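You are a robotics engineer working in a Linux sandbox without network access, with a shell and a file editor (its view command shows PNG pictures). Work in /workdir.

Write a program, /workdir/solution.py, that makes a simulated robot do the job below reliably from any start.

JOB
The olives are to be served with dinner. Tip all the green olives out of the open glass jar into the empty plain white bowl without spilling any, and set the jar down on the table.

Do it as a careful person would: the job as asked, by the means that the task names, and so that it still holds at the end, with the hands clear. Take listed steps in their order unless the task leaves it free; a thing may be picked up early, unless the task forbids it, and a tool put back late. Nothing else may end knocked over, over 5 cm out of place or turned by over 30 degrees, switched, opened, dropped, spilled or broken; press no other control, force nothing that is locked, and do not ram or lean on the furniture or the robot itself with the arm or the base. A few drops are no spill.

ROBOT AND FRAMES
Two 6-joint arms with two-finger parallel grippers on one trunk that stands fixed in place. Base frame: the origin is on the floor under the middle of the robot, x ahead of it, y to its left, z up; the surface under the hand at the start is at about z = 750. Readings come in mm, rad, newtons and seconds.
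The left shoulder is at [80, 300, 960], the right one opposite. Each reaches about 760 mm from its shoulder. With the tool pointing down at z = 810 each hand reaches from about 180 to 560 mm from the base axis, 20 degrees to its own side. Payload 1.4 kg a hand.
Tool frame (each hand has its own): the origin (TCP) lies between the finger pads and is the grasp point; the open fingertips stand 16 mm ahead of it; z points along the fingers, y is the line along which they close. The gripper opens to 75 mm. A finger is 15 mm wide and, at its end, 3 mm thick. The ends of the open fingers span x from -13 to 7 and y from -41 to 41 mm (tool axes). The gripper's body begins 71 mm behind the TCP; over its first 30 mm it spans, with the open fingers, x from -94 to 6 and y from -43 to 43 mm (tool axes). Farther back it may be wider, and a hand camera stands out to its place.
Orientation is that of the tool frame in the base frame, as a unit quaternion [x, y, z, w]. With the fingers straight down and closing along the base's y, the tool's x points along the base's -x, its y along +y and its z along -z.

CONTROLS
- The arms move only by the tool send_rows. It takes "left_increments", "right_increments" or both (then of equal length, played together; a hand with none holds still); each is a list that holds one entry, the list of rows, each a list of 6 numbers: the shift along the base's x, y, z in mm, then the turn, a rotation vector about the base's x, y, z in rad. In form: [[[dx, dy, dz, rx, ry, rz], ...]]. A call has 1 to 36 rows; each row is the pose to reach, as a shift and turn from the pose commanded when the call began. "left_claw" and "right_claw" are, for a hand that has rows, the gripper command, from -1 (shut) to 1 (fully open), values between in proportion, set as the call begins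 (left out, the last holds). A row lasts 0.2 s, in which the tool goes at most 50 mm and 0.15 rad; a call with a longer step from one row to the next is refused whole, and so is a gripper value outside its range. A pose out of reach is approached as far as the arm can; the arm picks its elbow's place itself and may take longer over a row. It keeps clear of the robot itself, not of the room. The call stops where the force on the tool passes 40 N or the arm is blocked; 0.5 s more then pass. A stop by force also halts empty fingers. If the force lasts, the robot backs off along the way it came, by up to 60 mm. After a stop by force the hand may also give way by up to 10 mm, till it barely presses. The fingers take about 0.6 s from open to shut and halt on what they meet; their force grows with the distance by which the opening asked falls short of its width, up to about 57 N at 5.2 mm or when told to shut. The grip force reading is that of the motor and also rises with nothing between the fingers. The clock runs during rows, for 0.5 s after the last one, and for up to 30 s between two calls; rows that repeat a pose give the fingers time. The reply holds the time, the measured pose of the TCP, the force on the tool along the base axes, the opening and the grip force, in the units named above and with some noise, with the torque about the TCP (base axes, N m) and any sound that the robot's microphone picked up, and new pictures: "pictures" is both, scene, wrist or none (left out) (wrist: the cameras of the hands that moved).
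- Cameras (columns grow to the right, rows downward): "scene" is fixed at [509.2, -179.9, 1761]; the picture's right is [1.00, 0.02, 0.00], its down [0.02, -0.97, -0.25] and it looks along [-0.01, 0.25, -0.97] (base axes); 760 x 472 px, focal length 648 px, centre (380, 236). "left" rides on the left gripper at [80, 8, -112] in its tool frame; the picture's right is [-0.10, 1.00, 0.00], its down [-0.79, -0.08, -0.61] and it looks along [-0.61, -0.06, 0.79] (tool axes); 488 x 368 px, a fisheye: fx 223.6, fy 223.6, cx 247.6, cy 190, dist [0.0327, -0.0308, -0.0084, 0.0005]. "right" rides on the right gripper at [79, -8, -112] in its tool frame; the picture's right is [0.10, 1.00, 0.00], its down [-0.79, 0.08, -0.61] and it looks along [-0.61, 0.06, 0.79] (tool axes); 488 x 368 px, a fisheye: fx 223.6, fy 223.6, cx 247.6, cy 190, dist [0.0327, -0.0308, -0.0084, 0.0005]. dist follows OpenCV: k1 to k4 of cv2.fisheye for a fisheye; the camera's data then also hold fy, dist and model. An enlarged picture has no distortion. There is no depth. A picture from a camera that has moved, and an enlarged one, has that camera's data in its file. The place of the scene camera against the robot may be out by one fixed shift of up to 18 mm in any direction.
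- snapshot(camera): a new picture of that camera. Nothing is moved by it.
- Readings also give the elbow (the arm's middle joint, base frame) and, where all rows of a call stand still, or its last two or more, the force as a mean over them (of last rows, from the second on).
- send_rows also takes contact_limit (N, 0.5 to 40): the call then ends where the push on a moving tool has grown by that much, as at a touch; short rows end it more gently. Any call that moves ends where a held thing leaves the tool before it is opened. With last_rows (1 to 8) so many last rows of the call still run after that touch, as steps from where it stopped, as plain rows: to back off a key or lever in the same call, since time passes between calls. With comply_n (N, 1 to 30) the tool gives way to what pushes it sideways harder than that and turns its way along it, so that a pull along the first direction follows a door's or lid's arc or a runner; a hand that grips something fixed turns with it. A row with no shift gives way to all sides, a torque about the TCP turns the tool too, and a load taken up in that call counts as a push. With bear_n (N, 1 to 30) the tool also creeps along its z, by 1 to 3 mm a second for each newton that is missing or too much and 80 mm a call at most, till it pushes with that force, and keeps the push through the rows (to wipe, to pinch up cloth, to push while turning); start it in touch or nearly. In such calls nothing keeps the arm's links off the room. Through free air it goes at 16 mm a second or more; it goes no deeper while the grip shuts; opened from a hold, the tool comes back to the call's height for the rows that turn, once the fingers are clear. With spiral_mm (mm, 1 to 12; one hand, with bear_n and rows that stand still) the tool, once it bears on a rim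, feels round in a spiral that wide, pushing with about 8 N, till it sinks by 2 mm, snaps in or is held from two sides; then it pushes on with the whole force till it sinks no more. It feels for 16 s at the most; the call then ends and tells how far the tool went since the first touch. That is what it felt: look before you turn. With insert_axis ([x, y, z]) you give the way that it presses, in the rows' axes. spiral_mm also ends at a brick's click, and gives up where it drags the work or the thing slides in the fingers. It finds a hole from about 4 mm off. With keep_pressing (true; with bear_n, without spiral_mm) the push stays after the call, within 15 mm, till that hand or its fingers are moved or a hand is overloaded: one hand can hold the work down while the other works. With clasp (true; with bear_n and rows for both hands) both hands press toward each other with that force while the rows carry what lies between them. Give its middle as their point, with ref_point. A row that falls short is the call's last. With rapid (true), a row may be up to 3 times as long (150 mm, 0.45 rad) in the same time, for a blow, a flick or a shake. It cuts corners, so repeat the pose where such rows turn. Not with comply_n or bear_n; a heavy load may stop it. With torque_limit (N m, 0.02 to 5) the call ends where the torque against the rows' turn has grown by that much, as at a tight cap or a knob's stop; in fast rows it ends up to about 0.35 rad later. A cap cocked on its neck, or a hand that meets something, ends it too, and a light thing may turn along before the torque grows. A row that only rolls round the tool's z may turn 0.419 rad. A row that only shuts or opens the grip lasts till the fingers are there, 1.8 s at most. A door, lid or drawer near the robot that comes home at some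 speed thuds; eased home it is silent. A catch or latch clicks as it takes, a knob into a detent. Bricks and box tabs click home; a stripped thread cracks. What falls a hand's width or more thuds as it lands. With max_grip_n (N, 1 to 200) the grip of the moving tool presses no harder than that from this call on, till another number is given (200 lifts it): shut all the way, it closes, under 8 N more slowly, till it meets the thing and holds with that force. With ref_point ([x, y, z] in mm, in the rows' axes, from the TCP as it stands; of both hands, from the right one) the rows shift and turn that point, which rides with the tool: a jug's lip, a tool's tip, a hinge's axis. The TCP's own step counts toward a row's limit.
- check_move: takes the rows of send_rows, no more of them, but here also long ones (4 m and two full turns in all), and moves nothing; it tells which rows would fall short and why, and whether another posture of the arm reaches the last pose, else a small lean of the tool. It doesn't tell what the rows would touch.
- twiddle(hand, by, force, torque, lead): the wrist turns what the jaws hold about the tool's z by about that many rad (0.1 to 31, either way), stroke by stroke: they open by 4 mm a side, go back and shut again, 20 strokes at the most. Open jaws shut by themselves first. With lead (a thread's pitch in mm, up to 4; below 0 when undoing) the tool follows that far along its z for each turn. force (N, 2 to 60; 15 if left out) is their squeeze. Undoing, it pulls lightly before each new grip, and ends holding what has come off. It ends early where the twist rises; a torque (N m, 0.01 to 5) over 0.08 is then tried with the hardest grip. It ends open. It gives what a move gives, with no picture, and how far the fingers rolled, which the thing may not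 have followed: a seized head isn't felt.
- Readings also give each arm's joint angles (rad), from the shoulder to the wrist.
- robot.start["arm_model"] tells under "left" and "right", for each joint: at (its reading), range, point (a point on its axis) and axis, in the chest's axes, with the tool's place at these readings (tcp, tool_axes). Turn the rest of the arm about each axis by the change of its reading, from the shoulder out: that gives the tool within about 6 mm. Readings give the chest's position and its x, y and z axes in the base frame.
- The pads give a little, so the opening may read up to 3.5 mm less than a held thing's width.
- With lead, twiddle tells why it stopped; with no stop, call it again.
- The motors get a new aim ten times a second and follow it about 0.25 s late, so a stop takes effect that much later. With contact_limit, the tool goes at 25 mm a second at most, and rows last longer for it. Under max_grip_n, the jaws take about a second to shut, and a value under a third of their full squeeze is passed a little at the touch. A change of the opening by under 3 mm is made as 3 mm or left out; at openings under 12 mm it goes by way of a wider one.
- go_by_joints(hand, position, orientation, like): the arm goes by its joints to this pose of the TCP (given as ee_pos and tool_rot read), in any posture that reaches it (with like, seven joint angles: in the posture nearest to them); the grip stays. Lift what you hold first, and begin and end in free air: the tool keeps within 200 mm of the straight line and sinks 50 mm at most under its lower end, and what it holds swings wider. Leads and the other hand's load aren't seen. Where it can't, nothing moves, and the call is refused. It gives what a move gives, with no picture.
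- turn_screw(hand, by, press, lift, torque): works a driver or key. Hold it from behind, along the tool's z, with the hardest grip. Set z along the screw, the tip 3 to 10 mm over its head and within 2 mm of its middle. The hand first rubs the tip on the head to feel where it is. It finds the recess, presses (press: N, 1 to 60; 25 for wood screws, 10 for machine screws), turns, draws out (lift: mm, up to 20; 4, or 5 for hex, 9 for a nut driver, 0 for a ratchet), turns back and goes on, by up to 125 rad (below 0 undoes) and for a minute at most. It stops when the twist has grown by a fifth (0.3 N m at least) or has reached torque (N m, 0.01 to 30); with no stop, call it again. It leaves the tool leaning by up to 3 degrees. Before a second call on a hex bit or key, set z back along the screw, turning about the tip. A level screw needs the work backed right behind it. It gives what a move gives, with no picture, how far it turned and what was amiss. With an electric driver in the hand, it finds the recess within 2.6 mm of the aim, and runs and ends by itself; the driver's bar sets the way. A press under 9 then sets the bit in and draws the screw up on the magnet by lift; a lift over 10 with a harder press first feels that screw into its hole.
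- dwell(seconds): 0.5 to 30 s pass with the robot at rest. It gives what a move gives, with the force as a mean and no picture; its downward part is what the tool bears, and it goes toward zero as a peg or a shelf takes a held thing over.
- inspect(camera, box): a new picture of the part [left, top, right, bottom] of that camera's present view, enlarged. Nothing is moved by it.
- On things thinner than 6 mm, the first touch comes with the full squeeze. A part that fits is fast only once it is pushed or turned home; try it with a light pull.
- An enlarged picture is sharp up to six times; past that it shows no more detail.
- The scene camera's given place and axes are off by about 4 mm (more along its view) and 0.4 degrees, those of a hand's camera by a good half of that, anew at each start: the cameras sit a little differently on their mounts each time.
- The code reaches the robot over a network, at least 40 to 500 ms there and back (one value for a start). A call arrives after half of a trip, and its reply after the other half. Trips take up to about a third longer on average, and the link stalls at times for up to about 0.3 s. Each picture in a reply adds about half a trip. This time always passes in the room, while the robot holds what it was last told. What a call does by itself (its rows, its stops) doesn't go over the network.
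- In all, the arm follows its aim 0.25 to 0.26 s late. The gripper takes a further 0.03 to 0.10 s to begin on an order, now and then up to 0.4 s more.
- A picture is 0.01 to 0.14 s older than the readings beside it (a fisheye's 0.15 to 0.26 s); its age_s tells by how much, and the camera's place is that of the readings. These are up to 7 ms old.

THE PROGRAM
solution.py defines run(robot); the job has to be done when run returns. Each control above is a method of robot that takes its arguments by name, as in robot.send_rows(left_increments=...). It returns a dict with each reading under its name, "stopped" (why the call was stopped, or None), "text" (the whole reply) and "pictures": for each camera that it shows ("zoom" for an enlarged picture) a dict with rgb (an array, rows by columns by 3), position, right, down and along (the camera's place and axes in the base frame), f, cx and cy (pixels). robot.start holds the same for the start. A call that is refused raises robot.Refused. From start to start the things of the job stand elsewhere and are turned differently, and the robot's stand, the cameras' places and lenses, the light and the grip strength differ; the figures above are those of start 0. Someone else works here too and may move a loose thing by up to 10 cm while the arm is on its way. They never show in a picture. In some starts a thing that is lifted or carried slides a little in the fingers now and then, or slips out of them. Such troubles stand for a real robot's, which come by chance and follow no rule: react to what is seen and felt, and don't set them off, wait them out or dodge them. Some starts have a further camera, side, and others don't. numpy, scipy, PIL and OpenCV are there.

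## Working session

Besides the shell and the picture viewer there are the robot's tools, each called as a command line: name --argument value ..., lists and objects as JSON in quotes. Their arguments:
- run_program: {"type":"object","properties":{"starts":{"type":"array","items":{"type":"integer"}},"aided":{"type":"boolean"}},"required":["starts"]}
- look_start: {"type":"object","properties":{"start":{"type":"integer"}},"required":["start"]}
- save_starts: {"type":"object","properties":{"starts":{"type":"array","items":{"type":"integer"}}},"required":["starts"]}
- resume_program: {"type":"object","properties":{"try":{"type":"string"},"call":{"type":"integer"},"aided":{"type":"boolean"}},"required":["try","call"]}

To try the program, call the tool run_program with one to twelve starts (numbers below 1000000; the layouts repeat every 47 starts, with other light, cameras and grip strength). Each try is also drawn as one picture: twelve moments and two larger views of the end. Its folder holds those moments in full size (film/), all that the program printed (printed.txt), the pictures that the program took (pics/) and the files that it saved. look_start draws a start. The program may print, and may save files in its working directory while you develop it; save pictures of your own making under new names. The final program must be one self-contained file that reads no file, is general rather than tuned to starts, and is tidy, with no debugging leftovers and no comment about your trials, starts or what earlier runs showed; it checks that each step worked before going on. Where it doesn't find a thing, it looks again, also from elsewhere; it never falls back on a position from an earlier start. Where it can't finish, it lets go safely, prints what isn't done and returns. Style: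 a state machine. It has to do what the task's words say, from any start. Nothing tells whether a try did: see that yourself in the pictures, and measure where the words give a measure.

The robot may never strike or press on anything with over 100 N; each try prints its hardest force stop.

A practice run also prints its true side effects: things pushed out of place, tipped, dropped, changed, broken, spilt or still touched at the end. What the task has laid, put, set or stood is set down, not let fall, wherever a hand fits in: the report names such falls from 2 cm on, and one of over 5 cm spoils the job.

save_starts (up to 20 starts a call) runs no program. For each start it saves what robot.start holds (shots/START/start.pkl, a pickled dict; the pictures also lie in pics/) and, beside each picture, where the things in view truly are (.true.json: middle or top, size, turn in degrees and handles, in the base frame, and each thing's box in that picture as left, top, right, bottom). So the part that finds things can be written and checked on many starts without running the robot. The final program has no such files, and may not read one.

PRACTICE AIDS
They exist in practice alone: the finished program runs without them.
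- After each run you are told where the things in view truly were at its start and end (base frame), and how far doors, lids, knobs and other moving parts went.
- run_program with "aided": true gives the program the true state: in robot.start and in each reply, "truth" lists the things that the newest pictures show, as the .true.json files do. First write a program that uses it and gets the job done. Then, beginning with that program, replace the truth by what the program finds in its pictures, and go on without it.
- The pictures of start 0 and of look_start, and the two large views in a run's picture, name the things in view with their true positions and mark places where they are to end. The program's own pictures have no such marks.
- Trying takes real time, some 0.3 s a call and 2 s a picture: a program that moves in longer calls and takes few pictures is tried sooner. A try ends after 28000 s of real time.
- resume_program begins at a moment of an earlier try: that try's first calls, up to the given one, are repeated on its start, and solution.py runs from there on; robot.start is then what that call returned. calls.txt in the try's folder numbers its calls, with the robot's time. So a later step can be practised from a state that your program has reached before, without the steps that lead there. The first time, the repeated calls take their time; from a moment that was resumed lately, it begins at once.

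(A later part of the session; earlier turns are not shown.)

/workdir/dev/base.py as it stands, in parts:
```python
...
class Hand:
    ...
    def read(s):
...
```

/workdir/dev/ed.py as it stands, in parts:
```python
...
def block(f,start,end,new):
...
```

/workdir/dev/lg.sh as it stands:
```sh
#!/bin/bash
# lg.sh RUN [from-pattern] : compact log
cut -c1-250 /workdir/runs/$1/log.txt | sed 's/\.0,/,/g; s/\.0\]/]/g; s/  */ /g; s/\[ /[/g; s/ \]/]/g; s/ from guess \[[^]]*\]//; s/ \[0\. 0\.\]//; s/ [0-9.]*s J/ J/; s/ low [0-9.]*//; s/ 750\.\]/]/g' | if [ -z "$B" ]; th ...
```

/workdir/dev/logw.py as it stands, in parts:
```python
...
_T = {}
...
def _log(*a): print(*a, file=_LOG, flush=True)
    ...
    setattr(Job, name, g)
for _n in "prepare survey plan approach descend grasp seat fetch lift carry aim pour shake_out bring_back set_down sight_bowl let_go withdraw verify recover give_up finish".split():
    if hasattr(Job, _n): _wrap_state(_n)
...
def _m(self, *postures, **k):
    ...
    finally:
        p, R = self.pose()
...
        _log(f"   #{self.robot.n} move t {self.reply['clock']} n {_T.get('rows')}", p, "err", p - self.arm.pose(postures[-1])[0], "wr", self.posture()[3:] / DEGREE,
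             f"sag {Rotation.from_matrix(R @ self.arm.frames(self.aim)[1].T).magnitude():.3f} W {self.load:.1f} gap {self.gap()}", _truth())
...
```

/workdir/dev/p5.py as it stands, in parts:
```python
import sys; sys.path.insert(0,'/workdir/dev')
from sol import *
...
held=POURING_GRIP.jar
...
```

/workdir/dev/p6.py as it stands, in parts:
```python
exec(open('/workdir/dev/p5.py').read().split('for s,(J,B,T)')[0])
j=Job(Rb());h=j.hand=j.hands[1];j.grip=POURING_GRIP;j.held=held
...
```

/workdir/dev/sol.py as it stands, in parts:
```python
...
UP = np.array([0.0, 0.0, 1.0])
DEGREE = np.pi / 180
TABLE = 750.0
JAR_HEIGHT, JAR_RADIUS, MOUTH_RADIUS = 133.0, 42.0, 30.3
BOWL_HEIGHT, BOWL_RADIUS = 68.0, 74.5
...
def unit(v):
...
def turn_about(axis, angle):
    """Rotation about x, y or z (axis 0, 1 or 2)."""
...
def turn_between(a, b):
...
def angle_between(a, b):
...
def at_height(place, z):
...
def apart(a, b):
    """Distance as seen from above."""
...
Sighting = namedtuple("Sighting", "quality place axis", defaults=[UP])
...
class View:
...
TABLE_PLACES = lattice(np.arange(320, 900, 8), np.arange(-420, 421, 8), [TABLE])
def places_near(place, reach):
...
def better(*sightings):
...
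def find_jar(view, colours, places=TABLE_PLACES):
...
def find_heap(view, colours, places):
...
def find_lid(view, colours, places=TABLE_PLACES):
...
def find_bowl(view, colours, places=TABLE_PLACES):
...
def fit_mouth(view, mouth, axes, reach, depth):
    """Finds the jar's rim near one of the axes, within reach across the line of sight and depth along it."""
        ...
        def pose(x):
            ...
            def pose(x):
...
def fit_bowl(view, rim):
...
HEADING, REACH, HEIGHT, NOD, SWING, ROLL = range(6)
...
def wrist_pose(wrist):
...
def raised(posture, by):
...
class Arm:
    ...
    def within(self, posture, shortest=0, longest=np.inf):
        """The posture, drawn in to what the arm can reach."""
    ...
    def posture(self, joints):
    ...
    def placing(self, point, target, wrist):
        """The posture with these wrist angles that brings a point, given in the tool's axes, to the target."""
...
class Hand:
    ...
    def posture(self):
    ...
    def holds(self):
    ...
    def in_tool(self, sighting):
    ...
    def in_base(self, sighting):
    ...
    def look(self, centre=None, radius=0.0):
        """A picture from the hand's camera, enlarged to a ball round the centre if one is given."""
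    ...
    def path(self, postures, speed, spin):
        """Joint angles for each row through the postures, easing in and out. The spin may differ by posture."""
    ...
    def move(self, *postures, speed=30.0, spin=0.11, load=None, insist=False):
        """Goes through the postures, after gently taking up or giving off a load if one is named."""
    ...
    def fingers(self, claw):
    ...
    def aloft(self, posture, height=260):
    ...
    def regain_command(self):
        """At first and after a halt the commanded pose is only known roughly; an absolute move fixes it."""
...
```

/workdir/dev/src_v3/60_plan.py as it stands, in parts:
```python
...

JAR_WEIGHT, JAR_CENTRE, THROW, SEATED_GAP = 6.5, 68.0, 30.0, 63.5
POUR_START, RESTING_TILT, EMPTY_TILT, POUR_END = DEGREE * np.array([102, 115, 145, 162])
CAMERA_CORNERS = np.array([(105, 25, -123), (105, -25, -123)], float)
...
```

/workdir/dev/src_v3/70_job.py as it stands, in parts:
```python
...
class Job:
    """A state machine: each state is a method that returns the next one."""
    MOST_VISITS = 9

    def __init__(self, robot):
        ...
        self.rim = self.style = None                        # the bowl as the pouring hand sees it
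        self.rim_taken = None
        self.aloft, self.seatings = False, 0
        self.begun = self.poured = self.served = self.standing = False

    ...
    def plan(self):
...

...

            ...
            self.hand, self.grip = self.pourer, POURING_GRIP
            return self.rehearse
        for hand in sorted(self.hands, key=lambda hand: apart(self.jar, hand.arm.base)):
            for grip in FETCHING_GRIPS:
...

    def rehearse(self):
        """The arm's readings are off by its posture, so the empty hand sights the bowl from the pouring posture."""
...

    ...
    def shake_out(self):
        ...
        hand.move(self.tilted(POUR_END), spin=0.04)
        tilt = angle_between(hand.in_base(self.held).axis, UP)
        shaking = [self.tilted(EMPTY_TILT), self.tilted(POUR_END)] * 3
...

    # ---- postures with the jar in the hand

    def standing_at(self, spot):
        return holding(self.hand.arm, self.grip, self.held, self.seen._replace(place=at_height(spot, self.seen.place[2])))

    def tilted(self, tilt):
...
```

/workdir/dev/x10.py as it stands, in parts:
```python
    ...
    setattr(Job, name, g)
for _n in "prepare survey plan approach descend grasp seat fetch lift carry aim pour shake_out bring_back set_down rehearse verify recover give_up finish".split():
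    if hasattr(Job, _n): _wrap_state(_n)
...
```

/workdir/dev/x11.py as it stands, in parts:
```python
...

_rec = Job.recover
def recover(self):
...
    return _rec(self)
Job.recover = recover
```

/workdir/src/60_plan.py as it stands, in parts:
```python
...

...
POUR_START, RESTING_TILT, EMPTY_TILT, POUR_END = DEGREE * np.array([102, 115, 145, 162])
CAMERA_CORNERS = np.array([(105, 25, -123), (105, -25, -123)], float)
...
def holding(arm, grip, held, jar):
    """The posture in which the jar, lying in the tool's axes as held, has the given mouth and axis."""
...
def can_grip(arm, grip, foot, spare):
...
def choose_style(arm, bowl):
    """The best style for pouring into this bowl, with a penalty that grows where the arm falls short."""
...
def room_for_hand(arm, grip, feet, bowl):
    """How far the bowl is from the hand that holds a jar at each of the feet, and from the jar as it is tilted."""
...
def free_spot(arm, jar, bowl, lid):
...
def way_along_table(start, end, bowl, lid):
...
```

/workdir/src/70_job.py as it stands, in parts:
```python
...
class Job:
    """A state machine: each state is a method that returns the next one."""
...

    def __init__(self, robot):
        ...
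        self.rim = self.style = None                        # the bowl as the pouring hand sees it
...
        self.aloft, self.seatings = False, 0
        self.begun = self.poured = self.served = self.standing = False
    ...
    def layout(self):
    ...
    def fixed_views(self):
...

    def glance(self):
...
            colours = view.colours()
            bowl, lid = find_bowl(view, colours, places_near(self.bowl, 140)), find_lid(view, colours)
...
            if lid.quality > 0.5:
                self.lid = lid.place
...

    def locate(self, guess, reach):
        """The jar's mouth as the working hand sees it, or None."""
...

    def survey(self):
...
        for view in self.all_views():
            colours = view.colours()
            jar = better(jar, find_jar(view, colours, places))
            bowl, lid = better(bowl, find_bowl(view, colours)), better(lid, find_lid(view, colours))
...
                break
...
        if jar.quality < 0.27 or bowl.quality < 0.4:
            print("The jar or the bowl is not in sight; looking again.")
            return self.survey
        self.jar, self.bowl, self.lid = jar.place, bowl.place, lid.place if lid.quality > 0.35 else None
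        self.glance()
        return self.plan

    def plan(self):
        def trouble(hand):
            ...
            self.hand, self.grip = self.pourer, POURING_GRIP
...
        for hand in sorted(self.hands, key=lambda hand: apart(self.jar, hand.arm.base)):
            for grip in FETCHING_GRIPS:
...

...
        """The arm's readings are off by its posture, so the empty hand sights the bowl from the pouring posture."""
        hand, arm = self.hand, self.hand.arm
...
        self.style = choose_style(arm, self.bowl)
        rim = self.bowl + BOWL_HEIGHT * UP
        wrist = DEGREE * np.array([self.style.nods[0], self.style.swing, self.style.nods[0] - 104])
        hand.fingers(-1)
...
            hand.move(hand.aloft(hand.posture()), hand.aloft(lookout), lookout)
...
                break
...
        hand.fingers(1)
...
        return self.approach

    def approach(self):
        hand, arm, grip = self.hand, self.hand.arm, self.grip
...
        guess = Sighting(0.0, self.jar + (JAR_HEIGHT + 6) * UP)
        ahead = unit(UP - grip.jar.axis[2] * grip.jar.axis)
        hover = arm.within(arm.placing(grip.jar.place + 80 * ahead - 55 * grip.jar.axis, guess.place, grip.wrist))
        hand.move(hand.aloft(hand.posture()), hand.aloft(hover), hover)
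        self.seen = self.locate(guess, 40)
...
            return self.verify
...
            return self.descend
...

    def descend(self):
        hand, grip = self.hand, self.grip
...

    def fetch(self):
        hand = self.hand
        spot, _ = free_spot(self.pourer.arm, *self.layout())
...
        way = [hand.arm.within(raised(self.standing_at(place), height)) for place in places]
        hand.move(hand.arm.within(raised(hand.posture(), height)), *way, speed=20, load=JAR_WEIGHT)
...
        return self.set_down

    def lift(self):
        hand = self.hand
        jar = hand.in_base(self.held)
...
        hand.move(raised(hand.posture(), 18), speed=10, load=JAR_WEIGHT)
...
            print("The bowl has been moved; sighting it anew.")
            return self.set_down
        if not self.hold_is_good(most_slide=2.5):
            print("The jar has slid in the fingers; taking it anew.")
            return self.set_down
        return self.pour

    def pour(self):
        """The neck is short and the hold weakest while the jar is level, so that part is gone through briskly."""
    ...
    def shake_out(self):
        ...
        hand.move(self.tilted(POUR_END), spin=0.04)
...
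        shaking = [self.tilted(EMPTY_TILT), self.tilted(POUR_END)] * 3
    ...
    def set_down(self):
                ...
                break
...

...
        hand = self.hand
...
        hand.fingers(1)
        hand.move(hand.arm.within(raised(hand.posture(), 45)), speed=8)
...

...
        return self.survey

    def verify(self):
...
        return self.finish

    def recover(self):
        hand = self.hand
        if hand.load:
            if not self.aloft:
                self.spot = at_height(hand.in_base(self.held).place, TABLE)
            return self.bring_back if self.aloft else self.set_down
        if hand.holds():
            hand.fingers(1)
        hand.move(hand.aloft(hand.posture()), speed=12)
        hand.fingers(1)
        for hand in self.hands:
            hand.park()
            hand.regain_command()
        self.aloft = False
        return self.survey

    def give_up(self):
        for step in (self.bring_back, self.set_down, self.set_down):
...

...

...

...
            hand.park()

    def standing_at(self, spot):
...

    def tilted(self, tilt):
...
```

```bash
cd /workdir; python3 - <<'E'
import sys; sys.path.insert(0,'dev'); from ed import *
J='src/70_job.py'
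sub(J,'MOST_VISITS = 9','MOST_VISITS = 14')
sub(J,'''        self.rim_taken = None
''','''        self.mouth_taken = None                             # how the gripped jar's mouth looked before the lift
        self.marks = {}                                     # where each fixed camera last saw the bowl
''')
block(J,'    def glance(self):','    def locate','''    def glance(self):
        """Notes where the lid is now, and tells whether a fixed camera sees the bowl elsewhere than it did last."""
        moved = False
        for camera, view in enumerate(reversed(list(self.fixed_views()))):
            colours = view.colours()
            bowl, lid = find_bowl(view, colours, places_near(self.bowl, 140)), find_lid(view, colours)
            if bowl.quality > 0.5:
                moved |= apart(bowl.place, self.marks.get(camera, bowl.place)) > 12
                self.marks[camera] = bowl.place
            if lid.quality > 0.5:
                self.lid = lid.place
        return moved

''')
s=open('/workdir/'+J).read().replace('self.rim_taken','self.mouth_taken');open('/workdir/'+J,'w').write(s)
block(J,'    def survey(self):','    def plan(self):','''    def survey(self):
        jar = Sighting(0.0, None)
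        bowl = Sighting(0.55 * self.begun, self.bowl)
        lid = Sighting(0.46 * (self.lid is not None), self.lid)
        places = TABLE_PLACES[apart(TABLE_PLACES, self.bowl) > 100] if self.begun else TABLE_PLACES
        for view in self.all_views():
            colours = view.colours()
            jar = better(jar, find_jar(view, colours, places))
            bowl, lid = better(bowl, find_bowl(view, colours)), better(lid, find_lid(view, colours))
            if min(jar.quality, bowl.quality, lid.quality) > 0.45:
                break
        self.park(*self.hands)
        if jar.quality < 0.27 or bowl.quality < 0.4:
            print("The jar or the bowl is not in sight; looking again.")
            return self.survey
        self.jar, self.bowl, self.lid = jar.place, bowl.place, lid.place if lid.quality > 0.35 else None
        self.glance()
        return self.plan

''')
sub(J,'''            return self.rehearse
''','''            return self.approach if self.poured else self.sight_bowl
''')
block(J,'    def rehearse(self):','    def descend(self):','''    def sight_bowl(self):
        """The arm's readings are off by its posture, so the empty hand sights the bowl from the pouring posture."""
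        hand, arm = self.hand, self.hand.arm
        self.park(self.other_hand())
        self.style = choose_style(arm, self.bowl)
        rim = self.bowl + BOWL_HEIGHT * UP
        wrist = DEGREE * np.array([self.style.nods[0], self.style.swing, self.style.nods[0] - 104])
        hand.fingers(-1)
        for ahead, height in ((75, 160), (50, 185)):
            lookout = arm.within(arm.placing([-20, 0, ahead], rim + height * UP, wrist))
            hand.move(hand.aloft(hand.posture()), hand.aloft(lookout), lookout)
            seen = fit_bowl(hand.look(rim, 105), rim)
            if seen.quality > 0.47:
                break
        place, heading = hand.pose()[0], hand.posture()[HEADING]
        hand.fingers(1)
        if seen.quality <= 0.47:
            print("The bowl is not where it was; looking again.")
            return self.withdraw
        self.rim = Sighting(seen.quality, place + turn_between(seen.axis, UP) @ (seen.place - place) + UNREAD_SAG * UP,
                            seen.axis @ turn_about(2, heading))
        return self.approach

    def approach(self):
        hand, arm, grip = self.hand, self.hand.arm, self.grip
        self.park(self.other_hand())
        guess = Sighting(0.0, self.jar + (JAR_HEIGHT + 6) * UP)
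        ahead = unit(UP - grip.jar.axis[2] * grip.jar.axis)
        hover = arm.within(arm.placing(grip.jar.place + 80 * ahead - 55 * grip.jar.axis, guess.place, grip.wrist))
        hand.move(hand.aloft(hand.posture()), hand.aloft(hover), hover)
        self.seen = self.locate(guess, 40)
        if self.seen and self.poured:
            self.standing = True
            return self.verify
        if not self.seen or self.glance():
            print(f"The {'bowl' if self.seen else 'jar'} is not where it was; looking again.")
            return self.withdraw
        foot = at_height(self.seen.place, TABLE)
        if can_grip(arm, grip, foot, -3) and room_for_hand(arm, grip, foot, self.bowl) > 0:
            return self.descend
        self.jar = foot
        return self.plan

''')
block(J,'    def fetch(self):','    def pour(self):','''    def fetch(self):
        hand = self.hand
        spot, _ = free_spot(self.pourer.arm, *self.layout())
        places, height = way_along_table(self.jar, spot, self.bowl, self.lid)
        # The hand and the fixed cameras disagree a little about where things are.
        places = places + np.clip(self.spot - self.jar, -25, 25)
        way = [hand.arm.within(raised(self.standing_at(place), height)) for place in places]
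        hand.move(hand.arm.within(raised(hand.posture(), height)), *way, speed=20, load=JAR_WEIGHT)
        self.spot = places[-1]
        return self.set_down

    def lift(self):
        hand = self.hand
        jar = hand.in_base(self.held)
        self.mouth_taken = hand.in_tool(fit_mouth(hand.look(jar.place, 57), jar.place, [jar.axis], 6, 4))
        hand.move(raised(hand.posture(), 18), speed=10, load=JAR_WEIGHT)
        if self.glance():
            print("The bowl has been moved; sighting it anew.")
            return self.set_down
        if not self.hold_is_good(most_slide=2.5):
            print("The jar has slid in the fingers; taking it anew.")
            return self.set_down
        return self.pour

''')
sub(J,'tilt = angle_between(hand.in_base(self.held).axis, UP)','tilt = angle_between(wrist_pose(hand.posture()[NOD:])[1] @ self.held.axis, self.rim.axis)')
block(J,'''        hand.fingers(1)
        hand.move(hand.arm.within(raised(hand.posture(), 45)), speed=8)''','    def give_up(self):','''        return self.let_go

    def let_go(self):
        hand = self.hand
        jar = self.seen._replace(place=at_height(hand.in_base(self.held).place, self.seen.place[2]))
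        hand.fingers(1)
        hand.move(hand.arm.within(raised(hand.posture(), 45)), speed=8)
        self.standing = self.poured and self.locate(jar, 14) is not None
        return self.verify if self.standing else self.withdraw

    def withdraw(self):
        self.park(*self.hands)
        return self.survey

    def verify(self):
        self.park(*self.hands)
        self.served = any(find_heap(view, view.colours(), places_near(self.bowl, 40)).quality > 0.3
                          for view in self.all_views())
        return self.finish

    def recover(self):
        hand = self.hand
        if hand.load:
            if not self.aloft:
                self.spot = at_height(hand.in_base(self.held).place, TABLE)
            return self.bring_back if self.aloft else self.set_down
        if hand.holds():
            hand.fingers(1)
        hand.move(hand.aloft(hand.posture()), speed=12)
        hand.fingers(1)
        for hand in self.hands:
            hand.park()
            hand.regain_command()
        self.aloft = False
        return self.survey

''')
sub(J,'''    # ---- postures with the jar in the hand

    def standing_at(self, spot):
        return holding(self.hand.arm, self.grip, self.held, self.seen._replace(place=at_height(spot, self.seen.place[2])))
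''','''    # ---- hands and postures

    def other_hand(self):
        return self.hands[self.hand is self.hands[0]]

    @staticmethod
    def park(*hands):
        for hand in hands:
            hand.park()

    def standing_at(self, spot):
        jar = self.seen._replace(place=at_height(spot, self.seen.place[2]))
        return holding(self.hand.arm, self.grip, self.held, jar)
''')
sub('src/60_plan.py','JAR_WEIGHT, JAR_CENTRE, THROW, SEATED_GAP = 6.5, 68.0, 30.0, 63.5\n','JAR_WEIGHT, JAR_CENTRE, THROW, SEATED_GAP, UNREAD_SAG = 6.5, 68.0, 30.0, 63.5, 6.0\n')
sub('dev/logw.py','set_down rehearse verify','set_down sight_bowl let_go withdraw verify')
sub('dev/logw.py','''        p, R = self.pose()
''','''        p, R = self.pose()
        if _JOB.aloft and _T.get("cereal bowl") and _JOB.rim:
            up = turn_about(2, self.posture()[0]) @ _JOB.rim.axis; Q = turn_between(up, UP) @ R
            mine = p + Q @ (_JOB.held.place - 67 * _JOB.held.axis) - (_JOB.rim.place - 34 * UP)
            true = np.array(_T["jar of green olives"]["centre"]) - _T["cereal bowl"]["centre"]
            _log("   AIM true-mine (out, left, up)", (true - mine) @ turn_about(2, self.posture()[0]), "tilt mine %.0f true %.0f" % (angle_between(Q @ _JOB.held.axis, UP) / DEGREE, _T["jar of green olives"]["tilt"]),
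                 "rim-true", (_JOB.rim.place - 34 * UP - _T["cereal bowl"]["centre"]) @ turn_about(2, self.posture()[0]))
''')
s=open('/workdir/dev/p5.py').read().replace('rehearse','sight_bowl');open('/workdir/dev/p5.py','w').write(s)
open('/workdir/dev/x11.py','w').write(open('/workdir/dev/logw.py').read()+'''
_rec = Job.recover
def recover(self):
    if _T and _T.get("jar of green olives", {}).get("tilt", 0) > 25 and not self.hand.load: return None
    return _rec(self)
Job.recover = recover
''')
E
dev/build.sh x11; python3 dev/p5.py | wc -l
```

```text
1263 solution.py
47
```

run_program --starts '[1,45,27,14,21,24,38,4]' --aided true

```text
start 1: the program ran to its end; ended at 193 s after 107 calls; force stops 0; side effects: none; picture: runs/045_start1/film.png
truly, at the start (base frame, mm): jar of green olives middle [676.0, 103.0, 816.0], turned -160.0 degrees; cereal bowl middle [673.0, -111.0, 784.0], turned 55.0 degrees; lid middle [500.0, 200.0, 757.0], turned -90.0 degrees; dinner fork middle [655.0, -433.0, 772.0], turned 19.0 degrees; piece of stuffing middle [713.0, -370.0, 769.0], turned -51.0 degrees; piece of stuffing middle [734.0, -377.0, 768.0], turned -90.0 degrees; place mat middle [781.0, -376.0, 752.0], turned -90.0 degrees; dinner plate middle [790.0, -384.0, 765.0], turned -90.0 degrees; stuffed squash middle [803.0, -339.0, 783.0]
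truly, at the end (base frame, mm): jar of green olives middle [496.0, -7.0, 816.0], turned 159.0 degrees; cereal bowl middle [673.0, -111.0, 784.0], turned 55.0 degrees; lid middle [500.0, 200.0, 757.0], turned -90.0 degrees; dinner fork middle [655.0, -433.0, 772.0], turned 19.0 degrees
truly, parts that move: tongs arm turns from 0 (shut) to 44 (open) degrees: -0 at the start, -0 to -0 on the way, -0 at the end; burger sauce bottle flip lid turns from 0 (shut) to 150 (open) degrees: -0 at the start, -0 to -0 on the way, -0 at the end
Trouble in 'fetch': stopped in row 14 (left hand): the held thing left the tool; the commanded pose is now the measured one
Done: the olives are in the bowl and the jar stands on the table.

start 45: the program ran to its end; ended at 235 s after 106 calls; force stops 0; side effects: spilled 2 ml, and the words allow no drop; picture: runs/045_start45/film.png
truly, at the start (base frame, mm): jar of green olives middle [564.0, 126.0, 816.0], turned -6.0 degrees; cereal bowl middle [769.0, -18.0, 784.0], turned -108.0 degrees; lid middle [600.0, 300.0, 757.0], turned -90.0 degrees; dinner fork middle [755.0, -333.0, 772.0], turned 19.0 degrees; piece of stuffing middle [813.0, -270.0, 769.0], turned -51.0 degrees
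truly, at the end (base frame, mm): jar of green olives middle [480.0, 5.0, 816.0], turned -12.0 degrees; cereal bowl middle [769.0, -18.0, 784.0], turned -108.0 degrees; lid middle [600.0, 300.0, 757.0], turned -90.0 degrees
truly, parts that move: tongs arm turns from 0 (shut) to 44 (open) degrees: -0 at the start, -0 to -0 on the way, -0 at the end
Trouble in 'fetch': stopped in row 16 (left hand): the held thing left the tool; the commanded pose is now the measured one
Done: the olives are in the bowl and the jar stands on the table.

start 27: the program ran to its end; ended at 170 s after 80 calls; force stops 0; side effects: none; picture: runs/045_start27/film.png
truly, at the start (base frame, mm): jar of green olives middle [685.0, 198.0, 816.0], turned -130.0 degrees; cereal bowl middle [591.0, 0.0, 784.0], turned 97.0 degrees; lid middle [550.0, 250.0, 757.0], turned -90.0 degrees; dinner fork middle [705.0, -383.0, 772.0], turned 19.0 degrees; piece of stuffing middle [763.0, -320.0, 769.0], turned -51.0 degrees; piece of stuffing middle [784.0, -327.0, 768.0], turned -90.0 degrees
truly, at the end (base frame, mm): jar of green olives middle [574.0, 150.0, 816.0], turned -130.0 degrees; cereal bowl middle [591.0, 0.0, 784.0], turned 97.0 degrees; lid middle [550.0, 250.0, 757.0], turned -90.0 degrees
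truly, parts that move: burger sauce bottle flip lid turns from 0 (shut) to 150 (open) degrees: -0 at the start, -0 to -0 on the way, -0 at the end; tongs arm turns from 0 (shut) to 44 (open) degrees: -0 at the start, -0 to -0 on the way, -0 at the end
Done: the olives are in the bowl and the jar stands on the table.

start 14: the program ran to its end; ended at 147 s after 77 calls; force stops 0; side effects: none; picture: runs/045_start14/film.png
truly, at the start (base frame, mm): jar of green olives middle [524.0, 81.0, 816.0], turned -131.0 degrees; cereal bowl middle [500.0, -169.0, 784.0], turned 135.0 degrees; lid middle [550.0, 250.0, 757.0], turned -90.0 degrees; dinner fork middle [705.0, -383.0, 772.0], turned 19.0 degrees; piece of stuffing middle [763.0, -320.0, 769.0], turned -51.0 degrees; piece of stuffing middle [784.0, -327.0, 768.0], turned -90.0 degrees
truly, at the end (base frame, mm): jar of green olives middle [454.0, 24.0, 816.0], turned -133.0 degrees; cereal bowl middle [500.0, -169.0, 784.0], turned 135.0 degrees; lid middle [550.0, 250.0, 757.0], turned -90.0 degrees
Done: the olives are in the bowl and the jar stands on the table.

start 21: the program ran to its end; ended at 167 s after 80 calls; force stops 0; side effects: none; picture: runs/045_start21/film.png
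truly, at the start (base frame, mm): jar of green olives middle [701.0, 189.0, 816.0], turned 114.0 degrees; cereal bowl middle [634.0, -25.0, 784.0], turned 108.0 degrees; lid middle [550.0, 300.0, 757.0], turned -90.0 degrees; dinner fork middle [705.0, -333.0, 772.0], turned 19.0 degrees; piece of stuffing middle [763.0, -270.0, 769.0], turned -51.0 degrees; piece of stuffing middle [784.0, -277.0, 768.0], turned -90.0 degrees
truly, at the end (base frame, mm): jar of green olives middle [465.0, 14.0, 816.0], turned 76.0 degrees; cereal bowl middle [634.0, -25.0, 784.0], turned 108.0 degrees; lid middle [550.0, 300.0, 757.0], turned -90.0 degrees
truly, parts that move: tongs arm turns from 0 (shut) to 44 (open) degrees: -0 at the start, -0 to -0 on the way, -0 at the end; burger sauce bottle flip lid turns from 0 (shut) to 150 (open) degrees: -0 at the start, -0 to -0 on the way, -0 at the end
Done: the olives are in the bowl and the jar stands on the table.

start 24: the program ran to its end; ended at 188 s after 104 calls; force stops 0; side effects: none; picture: runs/045_start24/film.png
truly, at the start (base frame, mm): jar of green olives middle [762.0, 128.0, 816.0], turned -15.0 degrees; cereal bowl middle [607.0, -170.0, 784.0], turned 63.0 degrees; lid middle [600.0, 250.0, 757.0], turned -90.0 degrees; dinner fork middle [755.0, -383.0, 772.0], turned 19.0 degrees; piece of stuffing middle [813.0, -320.0, 769.0], turned -51.0 degrees
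truly, at the end (base frame, mm): jar of green olives middle [478.0, -37.0, 816.0], turned -50.0 degrees; cereal bowl middle [607.0, -170.0, 784.0], turned 62.0 degrees; lid middle [600.0, 250.0, 757.0], turned -90.0 degrees
truly, parts that move: tongs arm turns from 0 (shut) to 44 (open) degrees: -0 at the start, -0 to -0 on the way, -0 at the end; burger sauce bottle flip lid turns from 0 (shut) to 150 (open) degrees: -0 at the start, -0 to -0 on the way, -0 at the end
The jar has slid in the fingers; taking it anew.
Done: the olives are in the bowl and the jar stands on the table.

start 38: the program ran to its end; ended at 238 s after 115 calls; force stops 0; side effects: pickle jar tipped; spilled 9 ml or g; spilled 9 ml, and the words allow no drop; something was spilt; picture: runs/045_start38/film.png
truly, at the start (base frame, mm): jar of green olives middle [744.0, 75.0, 816.0], turned -61.0 degrees; cereal bowl middle [487.0, -99.0, 784.0], turned -3.0 degrees; lid middle [550.0, 250.0, 757.0], turned -90.0 degrees; dinner fork middle [705.0, -383.0, 772.0], turned 19.0 degrees; piece of stuffing middle [763.0, -320.0, 769.0], turned -51.0 degrees; piece of stuffing middle [784.0, -327.0, 768.0], turned -90.0 degrees
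truly, at the end (base frame, mm): jar of green olives middle [745.0, 69.0, 792.0], turned -77.0 degrees; cereal bowl middle [487.0, -99.0, 784.0], turned -3.0 degrees; lid middle [550.0, 250.0, 757.0], turned -90.0 degrees; piece of stuffing middle [763.0, -320.0, 769.0], turned -51.0 degrees; dinner fork middle [705.0, -383.0, 772.0], turned 19.0 degrees; piece of stuffing middle [784.0, -327.0, 768.0], turned -90.0 degrees; pint glass middle [907.0, -52.0, 829.0], turned -90.0 degrees; stuffed squash middle [853.0, -289.0, 783.0]
truly, parts that move: tongs arm turns from 0 (shut) to 44 (open) degrees: -0 at the start, -0 to -0 on the way, -0 at the end; burger sauce bottle flip lid turns from 0 (shut) to 150 (open) degrees: -0 at the start, -0 to -0 on the way, -0 at the end
Trouble in 'fetch': stopped in row 12 (left hand): the held thing left the tool; the commanded pose is now the measured one
Trouble in 'fetch': stopped in row 12 (left hand): the held thing left the tool; the commanded pose is now the measured one
Trouble in 'pour': stopped in row 6 (left hand): the held thing left the tool; the commanded pose is now the measured one

start 4: the program ran to its end; ended at 126 s after 64 calls; force stops 0; side effects: none; picture: runs/045_start4/film.png
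truly, at the start (base frame, mm): jar of green olives middle [656.0, 54.0, 816.0], turned -101.0 degrees; cereal bowl middle [591.0, -183.0, 784.0], turned -57.0 degrees; lid middle [600.0, 250.0, 757.0], turned -90.0 degrees; dinner fork middle [755.0, -383.0, 772.0], turned 19.0 degrees; piece of stuffing middle [813.0, -320.0, 769.0], turned -51.0 degrees
truly, at the end (base frame, mm): jar of green olives middle [507.0, -30.0, 816.0], turned -115.0 degrees; cereal bowl middle [523.0, -204.0, 784.0], turned -60.0 degrees; lid middle [600.0, 250.0, 757.0], turned -90.0 degrees
truly, parts that move: tongs arm turns from 0 (shut) to 44 (open) degrees: -0 at the start, -0 to -0 on the way, -0 at the end
Done: the olives are in the bowl and the jar stands on the table.
```

```bash
cd /workdir; for s in 1 45 27 14 21 24 38 4; do echo start $s; dev/lg.sh 045_start$s | grep -E "AIM|fit_bowl|MOVED|SLIDE" | cut -c1-140; done; dev/lg.sh 045_start45 '== pour' | head -14;  dev/lg.sh 045_start38 '== lift'
```

```text
start 1
 #60 fit_bowl q 0.63 [693.8 -108.4 790.9] [3.9 0.6] J[486, -18, 816] tilt 0
 #91 fit_slide q 0.44 [512. -21.4 894.9] [2. -3.6] SLIDE 0.5 J[494, -17, 831] tilt 1
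 AIM true-mine (out, left, up) [9.8 -8.8 4.2] tilt mine 148 true 144 rim-true [31.2 -13.3 -14.6]
 AIM true-mine (out, left, up) [12.5 -6.7 6.2] tilt mine 162 true 157 rim-true [31.4 -12.9 -14.6]
 AIM true-mine (out, left, up) [6.8 -9.7 2.5] tilt mine 116 true 112 rim-true [31.1 -13.6 -14.6]
 #95 fit_slide q 0.38 [699.9 -107.9 881.] [-33.4 -40.] SLIDE -3.2 J[718, -67, 929] tilt 112
 AIM true-mine (out, left, up) [1.7 -8.7 -54.7] tilt mine 4 true 1 rim-true [24.5 -23.6 -14.6]
 #99 fit_slide q 0.12 [508.8 -19.2 921.4] [0.9 -2.3] SLIDE 0.0 J[485, -26, 817] tilt 1
start 45
 #52 fit_bowl q 0.61 [780. -21.7 802.1] [0.2 4.1] J[433, 24, 816] tilt 0
 #82 fit_slide q 0.56 [441.5 32.4 908.3] [2.3 7.4] SLIDE -1.2 J[435, 18, 832] tilt 1
 AIM true-mine (out, left, up) [14.4 13.4 -0.7] tilt mine 145 true 138 rim-true [14.1 4.8 -4.8]
 AIM true-mine (out, left, up) [15.1 15.8 -0.3] tilt mine 162 true 150 rim-true [14. 5. -4.8]
 AIM true-mine (out, left, up) [18.6 4.3 -2.2] tilt mine 115 true 110 rim-true [14.3 4.2 -4.8]
 #86 fit_slide q 0.10 [771.9 10.5 894.2] [19.3 -49.6] SLIDE 5.5 J[753, 61, 923] tilt 110
 AIM true-mine (out, left, up) [2.7 -31.8 -15.2] tilt mine 5 true 19 rim-true [13.7 -5.7 -4.8]
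 #90 fit_slide q 0.12 [442.2 31.8 892.8] [1.6 4.5] SLIDE 8.0 J[453, 11, 832] tilt 19
start 27
 #35 fit_bowl q 0.65 [591. 2.9 829.5] [-9.1 -1.2] J[568, 154, 816] tilt 0
 #63 fit_slide q 0.57 [557.9 154.7 910.9] [-10.7 2.6] SLIDE -0.5 J[570, 150, 829] tilt 1
 AIM true-mine (out, left, up) [-2.5 -4.2 2.1] tilt mine 147 true 144 rim-true [-23.7 -6.1 14.2]
 AIM true-mine (out, left, up) [-3.8 -6.6 1.2] tilt mine 162 true 161 rim-true [-23.6 -6.3 14.2]
 AIM true-mine (out, left, up) [-2. -6.1 2.2] tilt mine 115 true 112 rim-true [-23.7 -6. 14.2]
 #68 fit_slide q 0.17 [580.4 -6.2 907.] [-46.4 12.1] SLIDE -0.7 J[660, -23, 924] tilt 112
 AIM true-mine (out, left, up) [-14.5 0.7 2.7] tilt mine 5 true 1 rim-true [-24.4 1.5 14.2]
 #72 fit_slide q 0.35 [557.1 155.8 919.7] [-10.9 2.1] SLIDE 0.0 J[569, 152, 840] tilt 1
start 14
 #32 fit_bowl q 0.65 [496.3 -171.3 814.2] [1.8 1.] J[455, 21, 816] tilt 0
 #61 fit_slide q 0.56 [454.8 26.4 902.3] [-1.6 1.8] SLIDE 0.2 J[455, 22, 830] tilt 0
 AIM true-mine (out, left, up) [2.5 -3.8 6.] tilt mine 147 true 147 rim-true [1.8 -0.5 4.]
 AIM true-mine (out, left, up) [2.1 -3.2 6.5] tilt mine 162 true 161 rim-true [1.8 -0.5 4.]
 AIM true-mine (out, left, up) [2.7 -2.5 4.1] tilt mine 115 true 114 rim-true [1.8 -0.5 4.]
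 #65 fit_slide q 0.37 [513.8 -160.5 891.7] [-45.2 -27.3] SLIDE -2.0 J[567, -129, 921] tilt 114
 AIM true-mine (out, left, up) [-3.6 -1.1 -3.9] tilt mine 2 true 0 rim-true [1.5 -1.1 4.]
 #69 fit_slide q 0.62 [454.2 25.5 908.2] [-1.4 1.3] SLIDE 0.5 J[454, 22, 837] tilt 0
start 21
 #34 fit_bowl q 0.65 [633.1 -17.5 816.1] [0.3 -3.2] J[461, 16, 816] tilt 0
 #64 fit_slide q 0.58 [459.5 15.5 911.5] [-0.3 -1.] SLIDE 0.5 J[465, 14, 836] tilt 1
 AIM true-mine (out, left, up) [0.8 -4.4 3.1] tilt mine 147 true 147 rim-true [-1.1 -1.4 4.9]
 AIM true-mine (out, left, up) [-0.3 -6.7 2.5] tilt mine 162 true 163 rim-true [-1.1 -1.4 4.9]
 AIM true-mine (out, left, up) [0.5 -6.5 2.6] tilt mine 115 true 115 rim-true [-1.1 -1.3 4.9]
 #68 fit_slide q 0.45 [639. -16.5 897.] [-25.8 -43.8] SLIDE -3.7 J[678, 36, 926] tilt 115
 AIM true-mine (out, left, up) [1.1 -1.6 -6.2] tilt mine 3 true 1 rim-true [-1.5 -0.9 4.9]
 #72 fit_slide q 0.27 [458. 15.7 906.9] [0.5 -1.5] SLIDE 2.0 J[463, 16, 834] tilt 1
start 24
 #39 fit_bowl q 0.65 [616.8 -177.4 799.6] [5. 2.7] J[477, -36, 816] tilt 0
 #56 fit_slide q 0.41 [493.4 -31.3 908.2] [9.1 6.7] SLIDE 3.2 J[477, -37, 832] tilt 1
 #57 fit_slide q 0.41 [493.4 -31.3 908.2] [9.1 6.7] SLIDE 3.2 J[477, -37, 832] tilt 1
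 #69 fit_bowl q 0.65 [615.6 -177. 801.] [5.2 2.9] J[479, -37, 816] tilt 0
 #88 fit_slide q 0.47 [495.1 -36.2 904.7] [0.4 2.] SLIDE 0.5 J[477, -40, 835] tilt 0
 AIM true-mine (out, left, up) [4.7 -7. 4.] tilt mine 147 true 143 rim-true [22.5 -10.7 -4.8]
 AIM true-mine (out, left, up) [6.8 -5.6 6.1] tilt mine 162 true 158 rim-true [22.4 -10.8 -4.8]
 AIM true-mine (out, left, up) [0.7 -5.3 1.6] tilt mine 115 true 112 rim-true [22.4 -10.9 -4.8]
 #92 fit_slide q 0.37 [641.3 -164.1 881.8] [-48.5 -23.9] SLIDE -3.2 J[676, -141, 921] tilt 112
 AIM true-mine (out, left, up) [5.6 -4.7 -22.6] tilt mine 2 true 1 rim-true [16.8 -18.4 -4.8]
 #96 fit_slide q 0.40 [492.6 -36.8 901.4] [2.2 4.5] SLIDE -1.0 J[476, -36, 820] tilt 2
start 38
 #81 fit_bowl q 0.63 [479.7 -99.9 822.8] [-0.8 0.4] J[552, 110, 816] tilt 0
 #114 fit_slide q 0.52 [547.2 111.1 912.8] [3.3 0.9] SLIDE 0.0 J[552, 107, 833] tilt 0
 AIM true-mine (out, left, up) [97.1 226.3 -170.1] tilt mine 89 true 90 rim-true [-9. -3.2 10.1]
start 4
 MOVED cereal bowl [591, -183, 784] [523, -204, 784] in send_rows 24 42.6
 #32 fit_bowl q 0.67 [527. -203. 812.1] [1.4 -1.1] J[508, -30, 816] tilt 0
 #49 fit_slide q 0.49 [508. -34. 902.] [0.7 -1.3] SLIDE -1.0 J[507, -32, 834] tilt 0
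 AIM true-mine (out, left, up) [5.4 -5.9 5.5] tilt mine 147 true 145 rim-true [5.7 -6.3 2.4]
 AIM true-mine (out, left, up) [4.4 -6.4 5.9] tilt mine 163 true 161 rim-true [5.7 -6.3 2.4]
 AIM true-mine (out, left, up) [5.7 -4.7 4.] tilt mine 114 true 113 rim-true [5.7 -6.3 2.4]
 #53 fit_slide q 0.10 [544.6 -200.6 887.7] [-47.7 -21.6] SLIDE -2.7 J[599, -173, 919] tilt 113
 AIM true-mine (out, left, up) [4. -4.7 2.] tilt mine 1 true 1 rim-true [3.5 -7.8 2.4]
 #57 fit_slide q 0.51 [508.9 -34.8 907.1] [1.2 -1.4] SLIDE -0.2 J[507, -30, 840] tilt 1
== pour #82 right jar [446. 18.] bowl [786. -28.] lid [608. 296.] Style(swing=15, nods=(0, -5), penalty=np.float64(47.37756286996887)) 
 AIM true-mine (out, left, up) [14.4 13.4 -0.7] tilt mine 145 true 138 rim-true [14.1 4.8 -4.8]
 #83 move t 174.2 n 34 [771.2 -13.4 899.7] err [1.6 3.6 25.4] wr [-7.4 15.3 -38.5] sag 0.174 W 5.0 gap 63.1 J[761, 33, 958] tilt 138
== shake_out #83 right jar [446. 18.] bowl [786. -28.] lid [608. 296.] 
 AIM true-mine (out, left, up) [15.1 15.8 -0.3] tilt mine 162 true 150 rim-true [14. 5. -4.8]
 #84 move t 177.6 n 13 [769.8 -16.9 886.2] err [0.4 0.4 2.8] wr [-5.3 14.7 -19.8] sag 0.162 W 4.9 gap 63.1 J[772, 17, 953] tilt 150
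 AIM true-mine (out, left, up) [18.6 4.3 -2.2] tilt mine 115 true 110 rim-true [14.3 4.2 -4.8]
 #85 move t 185.1 n 33 [765.7 1. 892.5] err [1.6 0.2 12.] wr [-2.3 15.5 -70.] sag 0.145 W 4.1 gap 63.1 J[753, 61, 923] tilt 110
 #86 fit_slide q 0.10 [771.9 10.5 894.2] [19.3 -49.6] SLIDE 5.5 J[753, 61, 923] tilt 110
 #86 fit_mouth q 0.23 [779.8 4.9 886.] [17.8 -49.4] off [6.6 4.8 5.8] lean [1.2 2.9 4.4] J[753, 61, 923] tilt 110
== bring_back #86 right jar [446. 18.] bowl [786. -28.] lid [608. 296.] 
 #88 find_bowl q 0.20 [902. 50.] J[753, 61, 923] tilt 110
 #88 find_lid q 0.08 [410. 358.] J[753, 61, 923] tilt 110
 #88 find_bowl q 0.23 [782. 114.] J[753, 61, 923] tilt 110
== lift #109 left jar [556. 118.] bowl [482. -98.] lid [544. 248.] 
 #110 fit_mouth q 0.45 [547.3 111.2 894.1] [3.2 0.5] off [1.9 2. -0.8] lean [-0.2 2.6 -0.6] J[552, 108, 817] tilt 0
 #111 move t 233.5 n 12 [548.9 118.3 911.8] err [-0.1 0.2 0.1] wr [82.5 -73.2 -100.7] sag 0.122 W 6.5 gap 63.5 J[552, 107, 833] tilt 0
 #113 find_bowl q 0.92 [478. -108.] J[552, 107, 833] tilt 0
 #113 find_lid q 0.08 [842. 278.] J[552, 107, 833] tilt 0
 #113 find_bowl q 0.74 [482. -98.] J[552, 107, 833] tilt 0
 #113 find_lid q 0.72 [544. 248.] J[552, 107, 833] tilt 0
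 #114 fit_slide q 0.52 [547.2 111.1 912.8] [3.3 0.9] SLIDE 0.0 J[552, 107, 833] tilt 0
== pour #114 left jar [556. 118.] bowl [482. -98.] lid [544. 248.] Style(swing=-78, nods=(0, -5), penalty=0) 
 TEXT ['heard: thud']
 AIM true-mine (out, left, up) [97.1 226.3 -170.1] tilt mine 89 true 90 rim-true [-9. -3.2 10.1]
 #115 move t 238.1 n 33 [504.7 -64.4 973.7] err [27.2 23. 86.7] wr [8. -77. -84.] sag 0.002 W 0.0 gap 0.0 J[745, 69, 792] tilt 90
{'name': 'jar of green olives', 'centre': [745, 69, 792], 'size': [84, 84, 133], 'yaw': -77, 'tilt': 90, 'foot_top_z': [741, 842]}
{'name': 'cereal bowl', 'centre': [487, -99, 784], 'size': [150, 148, 68], 'yaw': -3, 'tilt': 0, 'foot_top_z': [750, 818]}
['jar of green olives', 'cereal bowl', 'lid', 'dinner fork', 'piece of stuffing', 'rows', 'pint glass', 'tongs', 'tongs arm', 'chip', 'burger sauce bottle flip lid', 'stuffed squash']
```

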